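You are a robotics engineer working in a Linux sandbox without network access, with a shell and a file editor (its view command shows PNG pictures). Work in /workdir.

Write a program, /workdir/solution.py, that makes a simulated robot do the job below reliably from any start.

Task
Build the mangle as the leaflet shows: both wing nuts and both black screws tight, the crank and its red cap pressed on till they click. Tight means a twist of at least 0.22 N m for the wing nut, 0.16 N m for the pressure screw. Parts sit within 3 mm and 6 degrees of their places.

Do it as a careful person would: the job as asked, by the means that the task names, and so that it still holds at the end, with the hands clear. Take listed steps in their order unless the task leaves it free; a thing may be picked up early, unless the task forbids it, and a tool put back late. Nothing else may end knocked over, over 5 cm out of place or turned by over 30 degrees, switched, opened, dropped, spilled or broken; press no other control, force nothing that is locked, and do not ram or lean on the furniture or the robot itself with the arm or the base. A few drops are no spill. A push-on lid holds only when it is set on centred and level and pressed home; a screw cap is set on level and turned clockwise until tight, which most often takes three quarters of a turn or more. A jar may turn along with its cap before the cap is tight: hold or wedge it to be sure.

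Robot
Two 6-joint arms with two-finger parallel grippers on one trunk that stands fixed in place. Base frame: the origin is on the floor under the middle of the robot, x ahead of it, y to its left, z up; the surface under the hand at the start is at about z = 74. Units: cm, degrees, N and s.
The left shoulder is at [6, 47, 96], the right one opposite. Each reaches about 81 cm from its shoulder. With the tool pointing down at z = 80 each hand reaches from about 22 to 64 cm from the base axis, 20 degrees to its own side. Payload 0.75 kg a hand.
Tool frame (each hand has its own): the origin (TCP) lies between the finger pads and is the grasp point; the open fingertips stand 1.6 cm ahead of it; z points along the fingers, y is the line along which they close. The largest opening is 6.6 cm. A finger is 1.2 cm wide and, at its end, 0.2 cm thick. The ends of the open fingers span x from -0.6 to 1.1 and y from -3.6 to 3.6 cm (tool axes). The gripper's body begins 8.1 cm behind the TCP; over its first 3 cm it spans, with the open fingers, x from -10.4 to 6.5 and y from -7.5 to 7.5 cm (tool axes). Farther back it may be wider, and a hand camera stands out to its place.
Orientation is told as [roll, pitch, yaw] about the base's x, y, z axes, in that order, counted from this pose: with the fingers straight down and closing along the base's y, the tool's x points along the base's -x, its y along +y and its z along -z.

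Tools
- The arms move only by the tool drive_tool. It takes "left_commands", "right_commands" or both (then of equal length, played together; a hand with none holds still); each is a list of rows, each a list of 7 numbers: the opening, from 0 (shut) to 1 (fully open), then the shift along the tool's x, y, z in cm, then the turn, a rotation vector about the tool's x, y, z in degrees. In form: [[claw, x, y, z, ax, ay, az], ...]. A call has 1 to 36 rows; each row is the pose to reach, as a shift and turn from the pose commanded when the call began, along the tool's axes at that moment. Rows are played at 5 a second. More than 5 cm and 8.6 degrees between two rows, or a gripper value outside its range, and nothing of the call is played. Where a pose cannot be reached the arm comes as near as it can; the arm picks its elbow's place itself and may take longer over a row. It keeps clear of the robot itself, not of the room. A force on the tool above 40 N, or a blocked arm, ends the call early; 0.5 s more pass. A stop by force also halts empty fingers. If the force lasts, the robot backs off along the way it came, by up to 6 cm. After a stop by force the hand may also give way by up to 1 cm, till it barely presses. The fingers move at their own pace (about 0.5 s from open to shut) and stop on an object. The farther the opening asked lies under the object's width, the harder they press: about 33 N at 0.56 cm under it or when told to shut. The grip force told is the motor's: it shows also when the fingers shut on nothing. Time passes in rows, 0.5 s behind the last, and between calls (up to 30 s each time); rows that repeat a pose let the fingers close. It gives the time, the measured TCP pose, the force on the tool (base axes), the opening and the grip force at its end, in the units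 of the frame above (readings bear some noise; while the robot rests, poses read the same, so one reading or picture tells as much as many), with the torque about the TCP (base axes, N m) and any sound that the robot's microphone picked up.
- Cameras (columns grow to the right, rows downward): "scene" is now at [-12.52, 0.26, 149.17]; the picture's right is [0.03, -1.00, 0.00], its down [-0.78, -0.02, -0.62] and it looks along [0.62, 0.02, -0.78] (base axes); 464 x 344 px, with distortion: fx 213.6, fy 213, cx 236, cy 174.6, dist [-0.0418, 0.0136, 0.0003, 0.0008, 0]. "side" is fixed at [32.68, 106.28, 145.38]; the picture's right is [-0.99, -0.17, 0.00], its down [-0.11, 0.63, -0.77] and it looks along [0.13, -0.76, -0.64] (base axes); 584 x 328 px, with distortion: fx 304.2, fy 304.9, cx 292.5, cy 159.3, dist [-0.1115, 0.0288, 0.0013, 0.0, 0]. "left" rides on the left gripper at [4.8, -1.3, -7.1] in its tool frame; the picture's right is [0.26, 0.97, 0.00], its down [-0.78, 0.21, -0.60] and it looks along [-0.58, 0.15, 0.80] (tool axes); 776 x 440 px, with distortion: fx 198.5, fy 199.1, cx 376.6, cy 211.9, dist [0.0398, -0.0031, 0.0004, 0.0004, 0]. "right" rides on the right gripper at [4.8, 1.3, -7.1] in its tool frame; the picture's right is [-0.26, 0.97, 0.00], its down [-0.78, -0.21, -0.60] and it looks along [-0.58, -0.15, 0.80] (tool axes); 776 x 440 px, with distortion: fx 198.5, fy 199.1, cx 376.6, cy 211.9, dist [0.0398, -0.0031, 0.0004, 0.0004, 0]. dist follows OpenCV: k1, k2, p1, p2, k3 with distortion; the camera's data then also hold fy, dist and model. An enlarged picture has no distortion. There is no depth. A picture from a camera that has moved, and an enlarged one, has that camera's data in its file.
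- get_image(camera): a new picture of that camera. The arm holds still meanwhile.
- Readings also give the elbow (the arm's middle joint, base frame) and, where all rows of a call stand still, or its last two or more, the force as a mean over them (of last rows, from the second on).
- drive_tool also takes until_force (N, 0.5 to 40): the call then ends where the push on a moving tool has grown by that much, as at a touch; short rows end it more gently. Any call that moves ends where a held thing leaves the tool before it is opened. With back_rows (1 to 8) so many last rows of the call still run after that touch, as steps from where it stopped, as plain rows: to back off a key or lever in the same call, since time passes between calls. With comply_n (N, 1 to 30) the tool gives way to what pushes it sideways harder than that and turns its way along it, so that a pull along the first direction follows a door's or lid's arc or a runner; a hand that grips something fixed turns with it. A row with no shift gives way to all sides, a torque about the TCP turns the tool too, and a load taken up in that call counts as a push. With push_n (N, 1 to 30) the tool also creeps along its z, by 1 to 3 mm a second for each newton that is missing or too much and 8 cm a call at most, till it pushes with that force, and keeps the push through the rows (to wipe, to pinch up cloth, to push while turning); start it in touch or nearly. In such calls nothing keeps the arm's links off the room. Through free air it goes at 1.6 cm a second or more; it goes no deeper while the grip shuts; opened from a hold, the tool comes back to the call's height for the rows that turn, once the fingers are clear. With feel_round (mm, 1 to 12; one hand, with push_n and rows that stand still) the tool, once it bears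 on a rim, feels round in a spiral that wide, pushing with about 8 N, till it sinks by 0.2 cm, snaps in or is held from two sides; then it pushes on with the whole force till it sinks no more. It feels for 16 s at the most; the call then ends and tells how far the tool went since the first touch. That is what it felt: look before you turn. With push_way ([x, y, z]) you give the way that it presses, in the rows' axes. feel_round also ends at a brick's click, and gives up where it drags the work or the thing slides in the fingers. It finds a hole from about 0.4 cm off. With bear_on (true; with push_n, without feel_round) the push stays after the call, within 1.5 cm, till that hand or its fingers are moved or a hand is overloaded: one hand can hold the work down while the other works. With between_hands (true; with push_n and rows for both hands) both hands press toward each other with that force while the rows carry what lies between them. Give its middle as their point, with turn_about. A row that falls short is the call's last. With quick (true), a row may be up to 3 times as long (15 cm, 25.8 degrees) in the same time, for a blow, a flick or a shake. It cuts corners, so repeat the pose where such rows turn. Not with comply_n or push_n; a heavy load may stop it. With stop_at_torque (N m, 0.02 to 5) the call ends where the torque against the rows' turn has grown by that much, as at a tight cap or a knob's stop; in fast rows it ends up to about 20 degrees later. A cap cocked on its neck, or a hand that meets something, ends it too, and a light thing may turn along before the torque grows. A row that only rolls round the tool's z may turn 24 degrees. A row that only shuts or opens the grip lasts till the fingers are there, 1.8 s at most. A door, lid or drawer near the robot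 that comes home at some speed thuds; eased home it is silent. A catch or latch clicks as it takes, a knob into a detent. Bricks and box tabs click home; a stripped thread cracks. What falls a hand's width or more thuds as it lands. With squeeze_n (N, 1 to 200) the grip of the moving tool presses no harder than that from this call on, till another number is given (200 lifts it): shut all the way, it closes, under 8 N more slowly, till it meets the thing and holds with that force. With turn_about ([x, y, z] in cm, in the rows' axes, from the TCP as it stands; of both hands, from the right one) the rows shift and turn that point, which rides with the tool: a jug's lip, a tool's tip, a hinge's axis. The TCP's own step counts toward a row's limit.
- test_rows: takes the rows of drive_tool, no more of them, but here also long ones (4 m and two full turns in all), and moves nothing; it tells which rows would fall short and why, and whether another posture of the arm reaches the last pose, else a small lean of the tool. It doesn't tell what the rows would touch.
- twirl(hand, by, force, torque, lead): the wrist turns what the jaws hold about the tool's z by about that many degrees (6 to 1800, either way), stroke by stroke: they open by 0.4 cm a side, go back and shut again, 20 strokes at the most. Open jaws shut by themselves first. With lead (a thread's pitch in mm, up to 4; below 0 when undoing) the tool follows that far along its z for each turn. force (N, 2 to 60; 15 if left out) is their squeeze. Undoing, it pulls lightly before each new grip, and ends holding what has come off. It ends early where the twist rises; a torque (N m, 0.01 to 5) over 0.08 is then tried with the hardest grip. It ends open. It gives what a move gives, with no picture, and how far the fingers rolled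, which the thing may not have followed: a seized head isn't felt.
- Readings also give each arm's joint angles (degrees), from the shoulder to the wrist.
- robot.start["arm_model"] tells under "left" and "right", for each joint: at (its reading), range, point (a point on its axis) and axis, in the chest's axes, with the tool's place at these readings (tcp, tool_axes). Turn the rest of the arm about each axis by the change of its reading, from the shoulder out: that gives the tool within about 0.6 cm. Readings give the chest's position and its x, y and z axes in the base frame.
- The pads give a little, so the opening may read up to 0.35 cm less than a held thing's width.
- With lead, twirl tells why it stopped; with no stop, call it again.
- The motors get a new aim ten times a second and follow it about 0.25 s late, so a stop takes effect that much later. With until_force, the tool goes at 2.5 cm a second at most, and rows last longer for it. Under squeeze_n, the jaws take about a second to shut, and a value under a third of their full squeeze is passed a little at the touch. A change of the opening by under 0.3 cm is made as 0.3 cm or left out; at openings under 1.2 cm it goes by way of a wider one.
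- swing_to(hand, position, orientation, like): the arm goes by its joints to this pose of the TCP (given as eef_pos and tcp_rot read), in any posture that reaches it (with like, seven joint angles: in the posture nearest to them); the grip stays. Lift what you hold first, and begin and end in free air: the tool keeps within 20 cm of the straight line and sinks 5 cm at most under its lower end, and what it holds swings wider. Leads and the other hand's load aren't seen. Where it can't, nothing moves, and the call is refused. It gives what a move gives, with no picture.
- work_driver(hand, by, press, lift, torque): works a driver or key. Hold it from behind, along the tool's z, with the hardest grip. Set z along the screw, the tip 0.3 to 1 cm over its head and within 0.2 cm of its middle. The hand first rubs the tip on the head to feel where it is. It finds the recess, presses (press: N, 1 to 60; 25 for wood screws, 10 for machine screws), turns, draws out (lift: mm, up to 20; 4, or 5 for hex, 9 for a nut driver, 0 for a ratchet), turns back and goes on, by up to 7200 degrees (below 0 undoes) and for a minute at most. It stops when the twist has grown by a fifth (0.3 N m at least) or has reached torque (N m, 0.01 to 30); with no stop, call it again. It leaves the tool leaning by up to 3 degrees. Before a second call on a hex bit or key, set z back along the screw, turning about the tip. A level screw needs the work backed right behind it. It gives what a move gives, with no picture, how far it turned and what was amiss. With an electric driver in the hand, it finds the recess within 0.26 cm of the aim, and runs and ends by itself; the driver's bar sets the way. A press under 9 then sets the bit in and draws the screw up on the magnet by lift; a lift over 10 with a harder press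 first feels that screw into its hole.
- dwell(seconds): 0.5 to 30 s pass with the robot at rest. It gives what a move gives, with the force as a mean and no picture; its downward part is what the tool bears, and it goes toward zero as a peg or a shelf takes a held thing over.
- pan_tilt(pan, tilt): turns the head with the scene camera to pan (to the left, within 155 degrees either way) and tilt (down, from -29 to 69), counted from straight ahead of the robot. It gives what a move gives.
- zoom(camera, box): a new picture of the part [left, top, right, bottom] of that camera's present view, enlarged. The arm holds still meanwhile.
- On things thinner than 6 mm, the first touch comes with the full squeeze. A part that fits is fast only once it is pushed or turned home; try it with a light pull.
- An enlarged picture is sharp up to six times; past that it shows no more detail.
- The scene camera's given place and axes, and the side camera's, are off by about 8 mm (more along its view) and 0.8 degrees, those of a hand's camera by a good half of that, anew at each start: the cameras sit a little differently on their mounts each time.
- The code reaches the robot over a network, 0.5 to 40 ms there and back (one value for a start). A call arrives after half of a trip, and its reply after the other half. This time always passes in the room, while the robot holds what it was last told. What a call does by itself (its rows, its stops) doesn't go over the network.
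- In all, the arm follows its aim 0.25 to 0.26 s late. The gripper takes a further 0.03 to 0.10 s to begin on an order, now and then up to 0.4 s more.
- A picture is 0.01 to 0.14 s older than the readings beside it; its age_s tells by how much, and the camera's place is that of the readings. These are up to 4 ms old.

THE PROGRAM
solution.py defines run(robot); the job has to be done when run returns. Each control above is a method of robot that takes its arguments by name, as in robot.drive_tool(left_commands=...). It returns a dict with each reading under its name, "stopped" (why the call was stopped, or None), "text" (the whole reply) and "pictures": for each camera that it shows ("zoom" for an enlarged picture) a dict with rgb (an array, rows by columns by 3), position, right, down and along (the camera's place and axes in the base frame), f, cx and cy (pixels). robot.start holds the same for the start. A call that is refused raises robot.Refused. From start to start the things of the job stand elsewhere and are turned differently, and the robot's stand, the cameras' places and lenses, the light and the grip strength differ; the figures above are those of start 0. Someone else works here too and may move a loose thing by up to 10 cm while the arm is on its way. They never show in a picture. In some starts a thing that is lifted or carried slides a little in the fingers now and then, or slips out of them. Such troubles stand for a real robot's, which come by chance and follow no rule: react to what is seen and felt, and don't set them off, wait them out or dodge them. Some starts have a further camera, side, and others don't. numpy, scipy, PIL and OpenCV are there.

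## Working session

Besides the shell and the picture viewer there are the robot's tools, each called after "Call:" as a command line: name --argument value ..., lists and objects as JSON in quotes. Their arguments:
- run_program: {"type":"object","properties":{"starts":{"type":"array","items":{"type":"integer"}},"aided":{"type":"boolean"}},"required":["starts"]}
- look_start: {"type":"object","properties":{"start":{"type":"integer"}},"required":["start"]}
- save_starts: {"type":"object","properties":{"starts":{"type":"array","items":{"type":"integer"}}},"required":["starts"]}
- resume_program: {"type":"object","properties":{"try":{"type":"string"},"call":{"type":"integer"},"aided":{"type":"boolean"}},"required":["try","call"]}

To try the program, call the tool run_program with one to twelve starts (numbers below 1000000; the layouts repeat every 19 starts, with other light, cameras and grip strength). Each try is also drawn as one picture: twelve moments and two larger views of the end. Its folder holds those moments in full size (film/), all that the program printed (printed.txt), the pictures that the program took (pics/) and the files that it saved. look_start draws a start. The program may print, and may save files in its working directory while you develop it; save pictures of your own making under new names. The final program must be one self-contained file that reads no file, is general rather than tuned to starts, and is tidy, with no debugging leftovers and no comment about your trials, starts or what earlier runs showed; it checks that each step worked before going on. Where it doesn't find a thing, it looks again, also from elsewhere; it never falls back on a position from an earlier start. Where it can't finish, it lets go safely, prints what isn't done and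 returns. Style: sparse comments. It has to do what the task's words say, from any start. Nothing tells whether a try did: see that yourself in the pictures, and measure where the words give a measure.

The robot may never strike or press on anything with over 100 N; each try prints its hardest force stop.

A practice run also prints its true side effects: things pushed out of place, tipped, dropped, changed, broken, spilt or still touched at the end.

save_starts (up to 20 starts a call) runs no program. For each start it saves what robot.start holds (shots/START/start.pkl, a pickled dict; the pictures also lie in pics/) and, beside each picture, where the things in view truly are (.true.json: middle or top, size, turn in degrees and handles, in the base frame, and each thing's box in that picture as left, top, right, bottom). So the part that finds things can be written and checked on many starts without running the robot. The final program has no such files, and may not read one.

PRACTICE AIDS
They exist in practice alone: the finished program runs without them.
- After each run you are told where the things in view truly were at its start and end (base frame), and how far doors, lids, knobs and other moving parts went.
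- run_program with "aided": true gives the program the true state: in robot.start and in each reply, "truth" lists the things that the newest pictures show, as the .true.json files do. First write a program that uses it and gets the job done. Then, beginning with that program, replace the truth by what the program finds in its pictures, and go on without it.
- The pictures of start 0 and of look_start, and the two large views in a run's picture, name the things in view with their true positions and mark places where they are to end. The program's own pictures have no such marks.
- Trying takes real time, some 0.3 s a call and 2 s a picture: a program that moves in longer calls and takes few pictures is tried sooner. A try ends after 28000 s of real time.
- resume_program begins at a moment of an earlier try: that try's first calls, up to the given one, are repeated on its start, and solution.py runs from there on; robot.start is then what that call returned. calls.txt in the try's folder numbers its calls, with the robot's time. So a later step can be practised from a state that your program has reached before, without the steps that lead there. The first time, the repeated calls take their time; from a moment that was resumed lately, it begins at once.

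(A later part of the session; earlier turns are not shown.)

```bash
cd /workdir/dev; cat harness.py; cat drive.py
```

```text
# development harness: counts calls, saves states for resume_program, saves debug pictures
import pickle,sys,json,os,traceback
from pfit import draw
from geo import *
np.set_printoptions(precision=2,suppress=True,linewidth=200)
class Proxy:
    def __init__(s,r,n=0): s._r=r; s.n=n; s.start=r.start; s.Refused=r.Refused; s.t=r.start['time']
    def __getattr__(s,k):
        if k.startswith('_'): raise AttributeError(k)
        f=getattr(s._r,k)
        def call(**kw):
            fell=False
            key=f'{DOOM[0]}_commands'
            if key in kw:
                rows=kw[key]
                if rows[-1][0]>0: DOOM[0]=None
                elif len(rows)>DOOM[1]:
                    rows=[list(x) for x in rows[:DOOM[1]+3]]
                    for x in rows[DOOM[1]:]: x[0]=min(DOOM[2],1.0)
                    kw[key]=rows; fell=True; DOOM[0]=None
                else: DOOM[1]-=len(rows)+2
                DOOM[1]=max(DOOM[1],0)
            s.n+=1; r=f(**kw); s.t=r.get('time',s.t)
            if fell: r=dict(r); r['stopped']='INJECTED: the held thing left the tool'
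            if r.get('stopped') and 'torque' not in r['stopped'] or 'heard' in r: LOG.write(f"  [{s.n}] {k} stopped={r.get('stopped')} heard={r.get('heard')}\n"); LOG.flush()
            with open('texts.txt','a') as o: o.write(f"#{s.n} {k} { {a:b for a,b in kw.items() if 'commands' not in a} } keys={[a for a in r if not a.startswith(('left_','right_'))]}\n{r.get('text')}\n")
            return r
        return call
    def __getstate__(s): return {'n':s.n}
    def __setstate__(s,d): s.__dict__.update(d)
LOG=None; K=[0]; DOOM=[None,0,0]
def drops(robot,p,names=None):
    import world
    rng=np.random.default_rng(int(abs(robot.start['left_eef_pos'][0])*1000)+int(time.time())); old=world.Thing.attach; seen=set()
    def attach(t,host,seat):
        old(t,host,seat)
        if hasattr(host,'side') and id(t) not in seen and (names is None or t.name in names) and rng.random()<p:
            seen.add(id(t)); DOOM[:]=[host.side,int(rng.integers(1,20)),(host.opening+1.5)/6.6]
    world.Thing.attach=attach
def log(self,text,sight=None,things=(),fit=None):
    tag=''
    if sight is not None:
        K[0]+=1; tag=f' <{K[0]}>'; back=inv(sight.camera); items=[]
        for t in things:
            X=fit.T if fit is not None and t is things[0] else back@t.T
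            items.append((t.shape,X,self.world.screens(sight,[t,*t.merged])))
        cv2.imwrite(f'dbg/{K[0]}.jpg',draw(sight.view,items,False)[:,:,::-1],[1,92])
        cv2.imwrite(f'dbg/{K[0]}r.png',sight.view.rgb[:,:,::-1])
        v=sight.view
        P(open(f'dbg/{K[0]}.pkl','wb')).dump(dict(text=text,view={k:getattr(v,k,None) for k in ('f','c','dist','told','tint','level')},camera=sight.camera,lens=sight.lens,items=items,names=[t.name for t in things],priors=[back@t.T for t in things]))
    LOG.write(f'[{self.robot.n} {self.robot.t:.0f}s] {text}{tag}\n'); LOG.flush()
class P(pickle.Pickler):
    def persistent_id(s,o):
        if type(o).__name__ not in ('Kind','Shape'): return None
        from shapes import KINDS
        for k,v in KINDS.items():
            if o is v: return ('kind',k)
            if o is v.shape: return ('shape',k)
        import shapes
        for i,v in enumerate(shapes.FINGERS+[shapes.TOPPED_FRAME]):
            if o is v: return ('other',i)
class U(pickle.Unpickler):
    def persistent_load(s,p):
        from shapes import KINDS
        import shapes
        if p[0]=='other': return (shapes.FINGERS+[shapes.TOPPED_FRAME])[p[1]]
        return KINDS[p[1]] if p[0]=='kind' else KINDS[p[1]].shape
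def save(job,name):
    for a in (job.left,job.right):
        a.reply={k:v for k,v in a.reply.items() if k!='pictures'}
        for k in ('smooth','chroma','light','rgb'): a.lens.__dict__.pop(k,None)
    P(open(f'state_{name}.pkl','wb')).dump(job); log(job,f'=== saved {name} at call {job.robot.n}')
def load(f): return U(open(f,'rb')).load()
def begin(robot,cls,state=None):
    global LOG
    LOG=open('log.txt','w'); os.makedirs('dbg',exist_ok=True); cls.log=log; cls.save=save
    if state:
        job=load(state)
        for t in job.world.things:
            t.__dict__.setdefault('merged',[]); t.__dict__.setdefault('grasp',None); t.__dict__.setdefault('source',None)
            if t.name=='screw' and t.host is not None and getattr(t.host,'name','')=='block': t.seat[2,3]=0.6
        job.__dict__.setdefault('unrest',0.0); job.__dict__.setdefault('dice',np.random.default_rng(0))
        job.robot.__init__(robot,job.robot.n)
        for a in (job.left,job.right): a.__dict__.setdefault('clicks',0); a.__dict__.setdefault('burden',0); a.__dict__.setdefault('trail',a.command); a.read(robot.start)
        return job
    return cls(Proxy(robot))

def failed():
    tb=traceback.format_exc(); LOG.write(tb); LOG.flush(); print(tb[-120:])
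def guard(f):
    def run(robot):
        t0=time.time()
        try: f(robot)
        except Exception:
            tb=traceback.format_exc(); LOG.write(tb); LOG.flush(); print(tb[-120:])
        print('real',round(time.time()-t0))
    return run

def report(items):
    F=[x for x in items if 'frame' in x['name']]
    if not F: return ''
    F=F[0]; R=rot((0,0,F['yaw'])); out=[]
    for x in items:
        p=R.T@(np.array(x['centre'])-F['centre'])
        if np.abs(p[:2]).max()<16 and x is not F: out.append(f"{x['name'][:14]} {p[0]:.2f} {p[1]:.2f} {x['centre'][2]-74:.2f} t{x['tilt']}")
    return f"frame {F['centre']} {F['yaw']} | "+' | '.join(out)
# usage: drive.py [RUN STATE] -> writes a development solution.py; prints the call to resume at
import sys,re,glob
STEPS='survey prepare put_pan walk_frame put_brass put_rollers put_red put_springs put_buttons put_bar put_nuts put_screws put_boards put_crank put_cap right_springs'.split()
state=None; steps=STEPS
a=sys.argv[1:]
P=([float(x[1:]) for x in a if x[0]=='%']+[0])[0]; a=[x for x in a if x[0]!='%']
until=[x[1:] for x in a if x[0]==':']; a=[x for x in a if x[0]!=':']
if a:
    d=glob.glob(f'/workdir/runs/{a[0]}*')[0]; state=f'{d}/state_{a[1]}.pkl'; steps=STEPS[STEPS.index(a[1])+1:]
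    print(d.split('/')[-1],re.search(f'saved {a[1]} at call (\\d+)',open(d+'/log.txt').read())[1])
if until: steps=steps[:steps.index(until[0])+1]
open('/workdir/solution.py','w').write(f'''import sys; sys.path.insert(0,'/workdir/dev')
from job import *
import harness
@harness.guard
def run(robot):
    J=harness.begin(robot,Job,{state!r})
    harness.drops(robot,{P})
    try:
        for step in {steps!r}:
            getattr(J,step)(); J.save(step)
    except Exception:
        harness.failed(); J.withdraw()
    else:
        if step=='right_springs': J.withdraw()
''')
```

```bash
cd /workdir/dev; sed -n 284,302p job.py; cat hands.py | head -330
```

```text
                    arm.send([arm.command @ turn(0, 0, 2.5)] * 2)
                    self.log(f'  step {done():.1f} {arm.moment[2] - np.median(idle or [0.08]):.2f} f {arm.force} o {arm.opening}')  #DBG
                    if arm.moment[2] - np.median(idle or [0.08]) > 1.4 * tight:
                        return (turned + done()) / 360, True
                if done() < stroke - 20:
                    continue
            else:
                idle = (idle + [arm.moment[2]])[:5]
            self.log(f'  stroke {turned + done():.0f} m {arm.moment[2]} f {arm.force} o {arm.opening} {arm.T[:3, 3] - pads(turned / 360)}')  #DBG
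            back = stroke * round(done() / stroke)
            turned, start = turned + done(), start + done() - back
            if abs(arm.force[2]) > 4:
                arm.relax()
            arm.grip(wide)
            arm.roll(-back)
            goal = pose(pads(turned / 360), arm.T[:3, :3])
            if arm.miss(goal, [(0, 0, 0)]) > 0.2:
                arm.settle(goal, 0.15, tries=2)
            arm.grip(0, 15)
from arm import *

# ---------------------------------------------------------------- finding, taking and setting down

ROUND = [(0, 0, yaw) for yaw in range(0, 360, 20)]
ACROSS_X, ACROSS_Y = [(0, 0, 90), (0, 0, -90)], [(0, 0, 0), (0, 0, 180)]

# squeeze, height of the fingertips, and the places and bearings of the grasps
HOLDS = {
    'pan': (40, 0.6, [(0, y, yaw) for yaw in (0, 180) for y in (-4.85, 4.85)]),
    'brass bearing': (20, 0.9, ACROSS_X),
    'red bearing': (20, 1.1, ACROSS_X),
    'drive roller': (40, -1.0, ACROSS_Y),
    'blue roller': (40, -1.0, ACROSS_Y),
    'spring': (15, 1.3, ROUND),
    'button': (20, 0.55, ROUND),
    'top bar': (40, 0.3, ACROSS_Y),
    'wing nut': (25, 0.3, ACROSS_Y),
    'screw': (25, KNOB_Z + 0.05, [(0, 0, yaw) for yaw in range(0, 360, 60)]),
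    'block': (40, 1.4, ACROSS_Y),
    'board': (40, 0.15, [(0, 1.1, 0), (0, 1.1, 180)]),
    'crank': (40, 0.35, [(0, 0, 180)]),
    'cap': (40, 0.25, ROUND),
}
FLANGES = [(k * 0.985, 0, yaw) for k in (1, -1) for yaw in (0, 180)]
MORE_HOLDS = {
    'pan': [(x, k * 4.85, yaw) for x in (-4, 4) for k in (1, -1) for yaw in (0, 180)]
    + [(k * 8.35, 0, yaw) for k in (1, -1) for yaw in (90, -90)],
    'brass bearing': FLANGES, 'red bearing': FLANGES, 'wing nut': [(0, 0, yaw) for yaw in (25, -25, 155, -155, 90, -90)],
    'crank': [(0, 0, 0)], 'board': [(x, 1.1, yaw) for x in (-2.5, 2.5) for yaw in (0, 180)],
}
LEANS = (0, 12, 24, 35, 45, -12, -24, -35, -45)
FITTING_LEANS = {'pan': (15,), 'drive roller': (15,), 'blue roller': (15,), 'crank': (-20, -30), 'cap': (-20, -30)}
PADS = shift(PAD_X, 0, TIP - 0.6)
IN_SLOTS = ('brass bearing', 'red bearing', 'spring', 'button')


def span(name, G):
    """How wide a thing is between the pads."""
    return {'pan': 0.3, 'top bar': 2.6, 'screw': 3.15}.get(name) or np.ptp(KINDS[name].shape.vertices @ G[:3, 1])


def grasp(x, y, tip, yaw, lean=0.0, pad=PAD_X):
    """The tool's pose, in a thing's frame, with the fingertips at a height."""
    return upright(x, y, tip + 0.6, yaw, lean) @ shift(-pad, 0, 0.6 - TIP)


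def grasps(name):
    """The grasps for fitting a thing."""
    _, tip, places = HOLDS[name]
    leans = (0, 12, 24) if name in IN_SLOTS else FITTING_LEANS.get(name, (0,))
    found = [grasp(x, y, tip + 0.004 * abs(lean) * (tip < 1.5 and KINDS[name].size < 6), yaw, lean,
                   0.0 if name in ('wing nut', 'screw') else PAD_X) for lean in leans for x, y, yaw in places]
    return [turn(roll, 0, 0) @ G for roll in (0, 12, -12, 24, -24, 34, -34) for G in found] if 'roller' in name else found


def shifting_grasps(name, T, lean):
    """The grasps on a thing, however it lies, that lean so far from the vertical."""
    _, tip, places = HOLDS[name]
    found = []
    for x, y, yaw in places + MORE_HOLDS.get(name, []):
        P = upright(x, y, tip + 0.6, yaw)
        up = (T @ P)[2]
        if abs(up[1]) < 0.45:
            P = P @ turn(0, math.degrees(math.atan2(-up[0], -up[2])) - lean, 0)
            found.append(pose(T[2, :3] * (0.004 * abs(lean) + max(TABLE + 0.85 - up[3], 0))) @ P @ shift(-PAD_X, 0, 0.6 - TIP))
    return found


def backed(T, distance):
    return T @ shift(0, 0, -distance)


class Hands:
    def __init__(self, robot):
        self.robot, self.world = robot, World()
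        self.left, self.right = (Arm(robot, side, self.world) for side in ('left', 'right'))
        self.busy, self.scene_tint = None, None
        self.unrest, self.dice = 0.0, np.random.default_rng(0)

    def use(self, arm):
        """Gives one arm the room above the table."""
        if self.busy not in (None, arm):
            self.stand_aside(self.busy)
        self.busy = arm

    def stand_aside(self, arm, far=False):
        k = 1 if arm is self.left else -1
        arm.travel(upright(15, k * 78, 108, k * 70) if far else upright(35, k * 43, 104))
        self.busy = None

    def overview(self):
        """The whole table as the scene camera sees it, with both arms out of its way."""
        for arm in sorted((self.left, self.right), key=lambda a: a is not self.busy):
            self.stand_aside(arm, far=True)
        self.robot.pan_tilt(pan=14, tilt=52)
        whole = View(self.robot.get_image(camera='scene')['pictures']['scene'])
        tiles = []
        for near, far in ((21, 50), (45, 78)):
            for y in range(-38, 90, 30):
                uv = whole.project(apply(inv(whole.told), box(near, far, y - 18, y + 18, TABLE, TABLE + 2)))
                window = np.r_[np.maximum(uv.min(0), 0), np.minimum(uv.max(0), (whole.w, whole.h))]
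                if (window[2:] - window[:2]).min() > 25:
                    tiles.append(View(self.robot.zoom(camera='scene', box=[int(v) for v in window])['pictures']['zoom']))
        if self.scene_tint is None:
            self.scene_tint = table_tint(whole, whole.told)
        view = View(stitch(whole, tiles), self.scene_tint)
        return Sight(view, self.world.head, whole.told, inv(whole.told) @ view.told)

    def survey(self):
        world, whole = self.world, self.overview()
        world.outline_table(whole)
        world.take_stock(whole, LARGE)
        if not world.all('frame'):
            raise Trouble('the frame is not to be seen')
        world.calibrate()
        world.outline_leaflet(whole)
        world.take_stock(whole, SMALL)
        world.calibrate()
        self.log('survey', whole, world.things)  #DBG
        middle = apply(world.frame.T, (0, 0, 6))
        small = np.mean([t.T[:3, 3] for t in world.things if t.kind.size < 6] or [middle], axis=0)
        for arm, aims in ((self.right, (0.6 * middle + 0.4 * small, small, 0.3 * middle + 0.7 * small)),
                          (self.left, (middle + (0, 12, 0), middle, middle))):
            best = 0.0
            for aim, roll, lean in zip(aims, (0, 70, -70), (35, 15, 45)):
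                self.face(arm, aim, 30, lean, roll)
                sight = arm.look()
                fit = find_mount(sight.view, inv(arm.told_mount), arm.opening)
                if fit.score > best:
                    best, arm.mount = fit.score, inv(fit.T)
                if arm.tint is None:
                    arm.tint = table_tint(sight.view, sight.camera)
                sight.view.balance(arm.tint)
                sight.lens, sight.screens = arm.mount, fingers(inv(arm.mount), arm.opening)
                self.register(sight, world.things)
                world.take_stock(sight, middle=aim, half=22)
                self.log(f'calibrate {arm.side} mount {fit.score:.2f} {np.round(arm.errors, 1)}', sight, world.things)  #DBG
        world.outline_table(whole)
        world.outline_leaflet(whole)

    def face(self, arm, point, distance, lean=30, roll=0, bearing=None):
        """Points the hand's camera at a place, from as near to the asked side as the arm can."""
        self.use(arm)
        if bearing is None:
            bearing = math.degrees(math.atan2(*(point - arm.chain.base)[1::-1]))
        cloud = self.world.cloud(arm=arm)
        for more, farther in ((m, f) for f in (0, 6, 12, 20) for m in (0, 10, 20, 30)):
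            T = upright(*point, bearing, min(lean + more, 60)) @ turn(0, 0, roll) @ shift(-2.5, 0, 7 - distance - farther)
            if arm.solve(T, slack=2) is not None and arm.room(T, cloud, OPEN, arm.load()).min() > 3:
                return arm.travel(T, OPEN)
        raise Trouble('no place to look from')

    def register(self, sight, things):
        """Fits the things on the table that are well in view, the largest first, and learns from them."""
        for thing in sorted((t for t in things if t.mark and t.name != 'rack'), key=lambda t: -len(t.kind.cloud)):
            X = inv(sight.camera) @ thing.T
            if X[2, 3] < 3 or sight.view.f[0] * thing.kind.size / np.linalg.norm(X[:3, 3]) < 11:
                continue
            prior = self.world.leeway(sight, X, 0.25, 1.5)
            radius = 3 * math.sqrt(np.linalg.inv(prior).diagonal()[:3].max())
            if radius > 0.5 * thing.kind.size + 0.6:
                continue
            fit = self.world.track(sight, thing, prior, radius)
            if fit.score > 0.33 and fit.count > 60:
                self.world.note(sight, thing, fit)
                if radius > 1.5:
                    self.world.calibrate()
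        self.world.calibrate()

    def sight_of(self, arm, thing, margin):
        return arm.look(apply(thing.T, thing.shape.middle), 0.5 * np.linalg.norm(thing.kind.high - thing.kind.low) + margin)

    def spot(self, arm, thing, reach=1.6, turned=None):
        """Finds a thing on the table exactly, from where the hand is. False if it is not near its place."""
        kind = thing.kind
        sight = self.sight_of(arm, thing, reach + 1)
        step = 12 if kind.size < 6 else 4
        count = round((turned or step) / step)
        yaws, rest = step * np.arange(-count, count + 1), pose(thing.T[2, 3] * EZ, thing.T[:3, :3])
        own = [t for t in self.world.things if t is thing or t.within(thing) and thing.name != 'frame']
        score, fit = self.world.find(sight, kind, apply(thing.T, thing.shape.middle), reach, own, yaws, rest)
        if score < 0.3:
            self.log(f'spot weak {score:.2f}')  #DBG
            fit = self.world.polish(sight, kind, thing.T, self.world.screens(sight, own))
        self.log(f'spot {thing.name} {score:.2f} edges {fit.score:.2f}', sight, [thing], fit)  #DBG
        expected = gap(sight.camera @ fit.T, thing.T)[0] < 0.6
        if score < 0.45 and (fit.score < (0.27 if expected else 0.4) or fit.count < 60):
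            return False
        self.adopt(sight, thing, fit)
        return True

    def locate(self, arm, guesses=()):
        """Finds the frame exactly from where the hand is, at its known place or near one of some guesses."""
        world, frame, sight = self.world, self.world.frame, arm.look()
        tries = []
        for mark in [frame.mark] + [Mark(F) for F in guesses]:
            frame.mark = mark
            X = inv(sight.camera) @ frame.T
            prior = world.leeway(sight, X, 0.5, 2.0) if guesses else 2 * world.leeway(sight, X, 0.12, 0.4)
            tries.append((world.track(sight, frame, prior, 0.8 if guesses else 0.4), mark))
        fit, frame.mark = max(tries, key=lambda t: t[0].score)
        before = arm.T  #DBG
        if fit.score > 0.37 and fit.count > 300 or fit.score > 0.52 and fit.count > 200:
            self.adopt(sight, frame, fit)
        elif guesses or fit.score < 0.22 and fit.count > 150:
            self.log(f'locate failed {fit.score:.2f} n {fit.count}', sight, [frame], fit)  #DBG
            raise Lost(frame)
        else:
            self.recall(arm)
        self.log(f'locate {fit.score:.2f} n {fit.count} fix {untwist(inv(before) @ arm.T)}', sight, [frame], fit)  #DBG
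        return sight

    def recall(self, arm):
        """Takes the arm's true pose from its sighting of the frame in the most similar posture."""
        frame = self.world.frame
        known = [(q, X) for rig, q, X, _, _, mark in self.world.sightings if rig is arm and mark is frame.mark]
        q, X = min(known, key=lambda k: np.abs(k[0] - arm.q).max(), default=(arm.q + 99, None))
        if np.abs(q - arm.q).max() < 25:
            arm.fix = frame.T @ inv(arm.forward(q) @ X)

    def inspect(self, arm, thing, guesses=()):
        """Finds how a thing sits in the frame: near its known place, or near one of some guesses. Gives the score."""
        self.locate(arm)
        known = thing.seat
        sight = self.sight_of(arm, thing, 1.0 + max([gap(known, T)[0] + 1 for T in guesses], default=0))
        tries = []
        for thing.seat in [known, *guesses]:
            A = carry(pose(R=(inv(thing.T) @ self.world.frame.T)[:3, :3]))
            play = np.array([0.15, 0.15, 0.3, 2.0, 2.0, 1.5]) * (1 if thing.seat is known else 3)
            tries.append(self.world.track(sight, thing, np.linalg.inv(A @ np.diag(play) ** 2 @ A.T), 3 * play[0]))
        fit = max(tries, key=lambda f: f.score * min(f.count / 60, 1) + 0.08 * (f is tries[0]))
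        seat, thing.seat = inv(thing.host.T) @ sight.camera @ fit.T, known
        self.log(f'inspect {thing.name} {fit.score:.2f} n {fit.count} off {(seat - thing.seat)[:3, 3]} {rotvec(seat @ inv(thing.seat))} of {np.array([f.score for f in tries])}', sight, [thing], fit)  #DBG
        if fit.score > 0.3:
            thing.seat = seat
        return fit.score

    def adopt(self, sight, thing, fit):
        """Takes a fit as a thing's place on the table, and as the arm's true pose hereabouts."""
        seen = sight.camera @ fit.T
        if not thing.kind.period:
            spin = turn(0, 0, yaw_of(inv(seen) @ thing.T))
            fit.T, seen = fit.T @ spin, seen @ spin
        d, w = gap(thing.T, levelled(seen, thing.T))
        if thing.mark is None or d > 0.35 or w * thing.kind.size > 15 or not self.world.sighted(thing.mark):
            thing.lay(levelled(seen, thing.T))
        self.world.note(sight, thing, fit)
        self.world.calibrate(1)
        sight.rig.fix = thing.T @ inv(sight.camera @ fit.T) @ sight.rig.fix

    def rate(self, arm, T, cloud, opening, load=(), hover=6.0, slack=1.0):
        """How good a pose is to go down to: None if it is out of reach or too close to other things."""
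        if arm.spare(T) < slack:
            return None
        qs = [arm.solve(P, slack=slack) for P in (T, backed(T, hover))]
        if any(q is None or abs(q[4]) < 12 or abs(q[3]) > 125 for q in qs):
            return None
        room = np.min([arm.room(backed(T, d), cloud, opening, load) for d in (0, hover / 2, hover)], axis=0)
        if room[0] < 0.5 or room[1] < 0.2:
            return None
        return (min(room[0], 2.5) + 2 * min(room[1], 1.0) + 0.5 * min(arm.spare(T), 4) - angle(T[:3, 2], -EZ) / 15
                - (abs(qs[0][5]) / 110) ** 2 + self.unrest * self.dice.normal())

    def options(self, arm, thing, candidates, place=None, first=False):
        """The grasps that can be made on a thing, the best first, each with the opening to come with."""
        cloud = self.world.cloud(self.world.parts_of(thing) if thing.name != 'block' else [thing])
        found = []
        for G in candidates:
            for extra in (1.8, 0.9):
                opening = min(span(thing.name, G) + extra, OPEN)
                value = self.rate(arm, (thing.T if place is None else place) @ G, cloud, opening)
                if value is not None:
                    found.append((value + extra, G, opening))
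            if found and first:
                break
        return sorted(found, key=lambda f: -f[0])

    def take(self, arm, thing, G, opening):
        """Grips a thing and lifts it a little. False if it has to be planned anew."""
        self.use(arm)
        width, squeeze = span(thing.name, G), HOLDS[thing.name][0]
        planned = thing.T @ G
        views = [backed(planned, h) @ shift(x, 0, 0) for h, x in ((11, 6), (8, 7), (10, 0), (8, 0)) if thing.kind.size > 5]
        cloud, wide = self.world.cloud(), max(opening, 4.6)
        arm.travel(next((P for P in views if arm.solve(P) is not None and arm.room(P, cloud, wide).min() > 1.5),
                        backed(planned, 6)), wide)
        if not (self.inspect(arm, thing) > 0.3 if thing.within(self.world.frame) else self.spot(arm, thing)):
            raise Lost
        T = thing.T @ G
        if gap(T, planned)[0] > 1.5 or self.rate(arm, T, self.world.cloud([thing]), opening, slack=0.4) is None:
            return False
        arm.claw = opening / OPEN
        clear = min(TIP - apply(inv(G), thing.shape.vertices)[:, 2].min(), 2.0) + 0.5
        if views:
            arm.line(backed(T, 6))
        arm.line(backed(T, clear))
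        arm.settle(backed(T, clear), 0.15, tries=2)
        arm.line(backed(T, 0.3), 0.6)
        arm.settle(T, 0.08, tries=3)
        arm.claw = 0.0
        arm.relax(0.6, squeeze_n=squeeze)
        self.log(f'take {thing.name} {arm.side} miss {np.round(untwist(inv(T) @ arm.T), 2)} opening {arm.opening} settle {arm.misses}')  #DBG
        if not width - 0.45 < arm.opening < width + 0.45 or arm.opening < 0.08:
            arm.grip(opening)
            arm.line(backed(T, 6))
            return False
        seat = inv(G)
        seat[[0, 2], 3] += (inv(arm.T) @ T)[[0, 2], 3]
        thing.source, thing.grasp = thing.T, G
        thing.attach(arm, seat)
        arm.line(self.above(arm, arm.T, 4.0))
        return True

    def above(self, arm, T, height):
        """A pose straight above another, or drawn in toward the shoulder where the reach ends."""
        inward = unit((arm.chain.base - T[:3, 3]) * (1, 1, 0))
        poses = (pose(inward * d + height * EZ) @ T for d in np.arange(0, 6, 0.5))
        return next((P for P in poses if arm.solve(P, slack=0.4, fixed=True) is not None), T)

    def free_map(self, points):
        """A function that gives the distance of places on the table from some points and from the edge."""
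        low, size = np.array([10, -70]), np.array([320, 720])
        taken = np.ones(size, bool)
        cells = np.round((points[:, :2] - low) * 4).astype(int)
        taken[tuple(cells[((cells >= 0) & (cells < size)).all(1)].T)] = False
        grid = np.moveaxis(np.mgrid[:size[0], :size[1]], 0, 2).reshape(-1, 2) / 4 + low
        free = np.minimum(ndimage.distance_transform_edt(taken) / 4, self.world.inland(grid).reshape(size) + 0.7)
        return lambda p: free[tuple(np.moveaxis(np.clip(np.round((p[..., :2] - low) * 4).astype(int), 0, size - 1), -1, 0))]
```

```bash
cd /workdir/dev; sed -n 331,540p hands.py
```

```text
    def fitter(self, thing):
        """The arm that puts a thing in."""
        return self.right if thing.name in ('crank', 'cap') else self.left

    def free_places(self, thing, avoid=None, leftward=0.0, rest=0):
        """Poses on the table where a thing would lie clear of all others, and how handy they are for its fitter."""
        kind, cloud = thing.kind, self.world.cloud(self.world.parts_of(thing))
        free = self.free_map(cloud if avoid is None else np.vstack([cloud, avoid]))
        tall = cloud[cloud[:, 2] > TABLE + 8]
        grid = np.mgrid[22:64:1.5, -36:96:1.5].reshape(2, -1).T
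        spare = 60.0 - np.linalg.norm(grid - self.fitter(thing).chain.base[:2], axis=1)
        apart = cKDTree(tall[:, :2]).query(grid)[0]
        merit = (0.6 * np.minimum(spare - 0.3 * kind.size, 3.5) + 0.4 * np.minimum(apart, 11) + leftward * np.minimum(grid[:, 1], 70)
                 - 0.02 * np.linalg.norm(grid - thing.T[:2, 3], axis=1) - 0.2 * np.maximum(spare - 32, 0))
        poses, merits = [], []
        for yaw in range(0, 360, 30 if kind.size < 6 else 15):
            lying = turn(0, 0, yaw) @ kind.rests[rest]
            outline = apply(lying, kind.cloud)[:, :2]
            outline = outline[np.unique(np.round(outline / 0.8), axis=0, return_index=True)[1]]
            room = free(grid[:, None] + outline).min(1)
            poses.append(np.tile(lying, ((room > 1.8).sum(), 1, 1)))
            poses[-1][:, :2, 3] = grid[room > 1.8]
            merits.append((merit + 0.7 * np.minimum(room, 4))[room > 1.8])
        return np.vstack(poses), np.concatenate(merits)

    def places_to_right(self, thing):
        """Free places for a thing in every pose of rest that is no less upright than it lies; the more so, the better."""
        rests = [n for n in thing.kind.on_table if thing.kind.rests[n][2, 2] > thing.T[2, 2] - 0.1]
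        places, merits = (np.concatenate(a) for a in zip(*(self.free_places(thing, rest=n) for n in rests)))
        return places, merits + 8 * places[:, 2, 2]

    def plan_shift(self, thing, places, merits, usable=None):
        """Chooses an arm, a grasp and a place for a thing: a usable one, or else one from which its fitter can go on."""
        cloud = self.world.cloud(self.world.parts_of(thing))
        every = [(value, arm, G, opening) for arm in (self.left, self.right) for lean in LEANS
                 for value, G, opening in self.options(arm, thing, shifting_grasps(thing.name, thing.T, lean))[:5]]
        values = np.full((len(every) + 1, len(places)), -np.inf)
        for row, (value, arm, G, _) in zip(values, every):
            wrists = (places @ G @ (0, 0, -arm.chain.hand, 1))[:, :3]
            spare = arm.chain.upper + arm.chain.fore - np.linalg.norm(wrists - arm.chain.base, axis=1)
            aim = np.einsum('ij,ij->i', (places @ G)[:, :2, 0], places[:, :2, 3] - arm.chain.base[:2]) / (81 - spare)
            up = places[:, 2] @ G
            fair = (spare > 1.3) & (np.abs(up[:, 1]) < 0.15) & (up[:, 2] < -0.6)
            row[fair] = (0.6 * value + merits + 0.4 * np.minimum(spare, 4) - 0.5 * aim)[fair]
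        tests = [lambda place: True] if usable is None else [usable, lambda place: self.can_shift(thing, [self.fitter(thing)], place)]
        for test in tests:
            left = values.copy()
            for _ in range(200):
                i, j = np.unravel_index(left.argmax(), left.shape)
                if np.isinf(left[i, j]):
                    break
                _, arm, G, opening = every[i]
                alike = np.abs(places[:, :2, 3] - places[j, :2, 3]).max(1) < 2
                if thing.kind.period:
                    alike &= np.abs(places[:, :2, 0] @ places[j, :2, 0]) > 0.99
                if not test(places[j]):
                    left[:, alike] = -np.inf
                elif self.rate(arm, places[j] @ G, cloud, opening, hover=4.0) is not None:
                    return arm, G, opening, places[j]
                left[i, alike & (places[:, :2, 0] @ places[j, :2, 0] > 0.99)] = -np.inf
        raise Trouble(f'no way to move the {thing.name}')

    def can_shift(self, thing, arms=None, place=None):
        T = thing.T if place is None else place
        return any(self.options(arm, thing, shifting_grasps(thing.name, T, lean), T, True)
                   for lean in LEANS for arm in arms or (self.left, self.right))

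    def landing(self, arm, thing, place, cloud, opening):
        """The tool's pose for setting a thing down; one that has turned far in the pads rights itself on the table."""
        poses = (place @ blend(inv(thing.seat), thing.grasp, share) for share in (0, 0.5, 1))
        return next((T for T in poses if self.rate(arm, T, cloud, opening, hover=4.0, slack=0.5) is not None), None)

    def set_down(self, arm, thing, place, opening):
        """Sets a held thing on the table."""
        cloud = self.world.cloud(self.world.parts_of(thing))
        for look in (True, False):
            T = self.landing(arm, thing, place, cloud, opening)
            if T is None:
                return False
            droop = max(np.min(apply(place, thing.shape.vertices)[:, 2]) - np.min(apply(T @ thing.seat, thing.shape.vertices)[:, 2]), 0)
            if look:
                arm.travel(self.above(arm, T, 3.5 + droop))
                self.holds(arm, thing)
        arm.line(raised(T, 0.7 + droop))
        arm.line(raised(T, -0.1), 0.3)
        arm.settle(raised(T, -0.1), 0.2, tries=1)
        seen = arm.T @ inv(T) @ place
        arm.grip(opening)
        thing.lay(levelled(seen, place))
        arm.line(backed(arm.T, 4.0))
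        return True

    def put_back(self, arm, thing):
        """Sets a held thing down to take it anew: a roller where it lay, a screw on its side, others at a free place."""
        cloud = self.world.cloud(self.world.parts_of(thing))
        opening = min(span(thing.name, thing.grasp) + 0.9, OPEN)
        places = [thing.source] if 'roller' in thing.name and thing.source[2, 3] < TABLE + 3 else []
        for rest in thing.kind.on_table:
            found, merits = self.free_places(thing, rest=rest)
            places += list(found[np.argsort(-merits)[:600]])
        tries = (place for place in places if self.landing(arm, thing, place, cloud, opening) is not None)
        if not any(self.set_down(arm, thing, place, opening) for place in islice(tries, 3)):
            raise Trouble(f'no place to set down the {thing.name}')

    def holds(self, arm, thing, sight=None):
        """Checks that a thing is still in the hand, and finds how it sits there."""
        if arm.opening < max(span(thing.name, inv(thing.seat)) - 0.6, 0.08):
            raise Lost
        sight, seat = sight or self.sight_of(arm, thing, 1.0), thing.seat
        A, along = carry(inv(seat)), 0.005 if thing.kind.size > 5 else 0.04
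        loose, tight = (np.linalg.inv(A @ np.diag(s) ** 2 @ A.T) for s in ([0.25, 0.04, 0.2, 1.0, 4.0, 1.0],
                                                                         [along, 0.03, 0.04, 0.4, 0.6, 0.4]))
        fit, slid = self.world.track(sight, thing, tight, 0.1), [self.world.track(sight, thing, loose, 0.35)]
        for tilt in (-45, -30, -15, 15, 30, 45) if max(fit.score, slid[0].score) < 0.33 else ():
            thing.seat = PADS @ turn(0, tilt, 0) @ inv(PADS) @ seat
            slid.append(self.world.track(sight, thing, loose, 0.5))
        slid, thing.seat = max(slid, key=lambda f: f.score * (f.count > 0.5 * fit.count)), seat
        self.log(f'holds {thing.name} {fit.score:.2f} {untwist(sight.lens @ fit.T @ inv(thing.seat))} {slid.score:.2f} {untwist(sight.lens @ slid.T @ inv(thing.seat))}', sight, [thing], slid if slid.score > fit.score + 0.06 else fit)  #DBG
        if slid.score > fit.score + (0.06 if thing.kind.size > 5 else 0.025):
            fit = slid
        if fit.score > 0.25:
            thing.seat = sight.lens @ fit.T

    def back_off(self):
        """Draws the working hand back after a stop."""
        arm = self.busy or self.left
        self.log('back off')  #DBG
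        with suppress(Bump, Lost, Trouble):
            if not arm.load() and arm.opening < 4:
                arm.grip(arm.opening + 1.0)
            straight = not arm.load() and arm.solve(backed(arm.T, 3), slack=0.4) is not None
            arm.line(backed(arm.T, 3) if straight else self.above(arm, arm.T, 3))

    def persist(self, thing, action, what):
        """Repeats an action till it works, with ever more varied plans, and looks for the thing whenever it is lost."""
        for attempt in range(8):
            self.unrest = 0.4 * max(attempt - 1, 0)
            try:
                if action():
                    self.unrest = 0.0
                    return
            except (Bump, Barred) as error:
                self.log(f'note {error!r}')  #DBG
                self.back_off()
            except Lost as lost:
                self.regain(lost.args[0] if lost.args else thing)
        raise Trouble(f'could not {what} the {thing.name}')

    def shift_thing(self, thing, places, usable=None):
        """Moves a thing to another place on the table."""
        def action():
            if isinstance(thing.host, Arm):
                self.put_back(thing.host, thing)
            arm, G, opening, place = self.plan_shift(thing, *places(), usable)
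            self.log(f'shift {thing.name} by {arm.side} to {np.round(place[:2, 3])} {yaw_of(place):.0f} lean {angle(G[:3, 2], -EZ):.0f}')  #DBG
            return self.take(arm, thing, G, opening) and self.set_down(arm, thing, place, opening)
        self.persist(thing, action, 'move')

    def bring(self, thing, wanted):
        """Shifts a thing till its fitter can take it with one of the wanted grasps; gives those it can."""
        for _ in range(6):
            found = self.options(self.fitter(thing), thing, wanted)
            if found:
                return found
            self.shift_thing(thing, lambda: self.places_to_right(thing),
                             lambda place: self.options(self.fitter(thing), thing, wanted, place, True))
        raise Trouble(f'the {thing.name} could not be brought within reach')

    def recover(self, thing):
        """Looks for a thing that has left the hand or its place: nearby, then all over the table."""
        world, arm = self.world, self.busy or self.left
        where = arm.trail if thing.carried_by(arm) else thing.T
        thing.lay(flat(*where[:2, 3], thing.kind.rests[0][2, 3], yaw_of(thing.T)))
        last = thing.T[:3, 3]
        self.log(f'recover {thing.name} near {last}')  #DBG
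        if arm.opening < OPEN - 0.5:
            arm.grip(min(arm.opening + 1.0, OPEN))
        for look, roll in enumerate((0, 90, 0, -90, 45)):
            if look == 2 and world.search(self.overview(), thing, np.array([48.0, 22.0]), (26, 72)) < 0.3:
                continue
            place = thing.T[:3, 3] if look == 2 else last
            arm = min((self.left, self.right), key=lambda a: np.linalg.norm(place - a.chain.base) - 15 * (a is arm))
            self.face(arm, place, 16 + thing.kind.size + 2 * look, 15, roll)
            score = world.search(arm.look(place, 12 + thing.kind.size), thing, place, 14)
            self.log(f'search {thing.name} {score:.2f} {thing.T[:3, 3]} {thing.T[2, :3]}')  #DBG
            if score > 0.3:
                sight = self.sight_of(arm, thing, 2.5)
                score = world.search(sight, thing, apply(thing.T, thing.shape.middle), 1.5)
                self.log(f'search {thing.name} {score:.2f} {thing.T[:3, 3]} {thing.T[2, :3]}', sight, [thing])  #DBG
                if score > 0.37:
                    if thing.name != 'frame' and world.touches(thing, thing.T):
                        world.find_perch(sight, thing)
                        self.log(f'search perch {thing.T[:3, 3]} {thing.T[2, :3]}', sight, [thing])  #DBG
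                    return True
        return False

    def regain(self, thing):
        arm, frame = self.busy or self.left, self.world.frame
        if thing.host is arm and thing.source[2, 3] > TABLE + 8 and gap(arm.trail @ thing.seat, thing.source)[0] < 5:
            thing.attach(frame, inv(frame.T) @ thing.source)
        if isinstance(thing.host, Thing) and thing.within(frame):
            self.back_off()
            if self.inspect(arm, thing) > 0.3:
                return
        if not self.recover(thing):
            raise Trouble(f'lost the {thing.name}')
```

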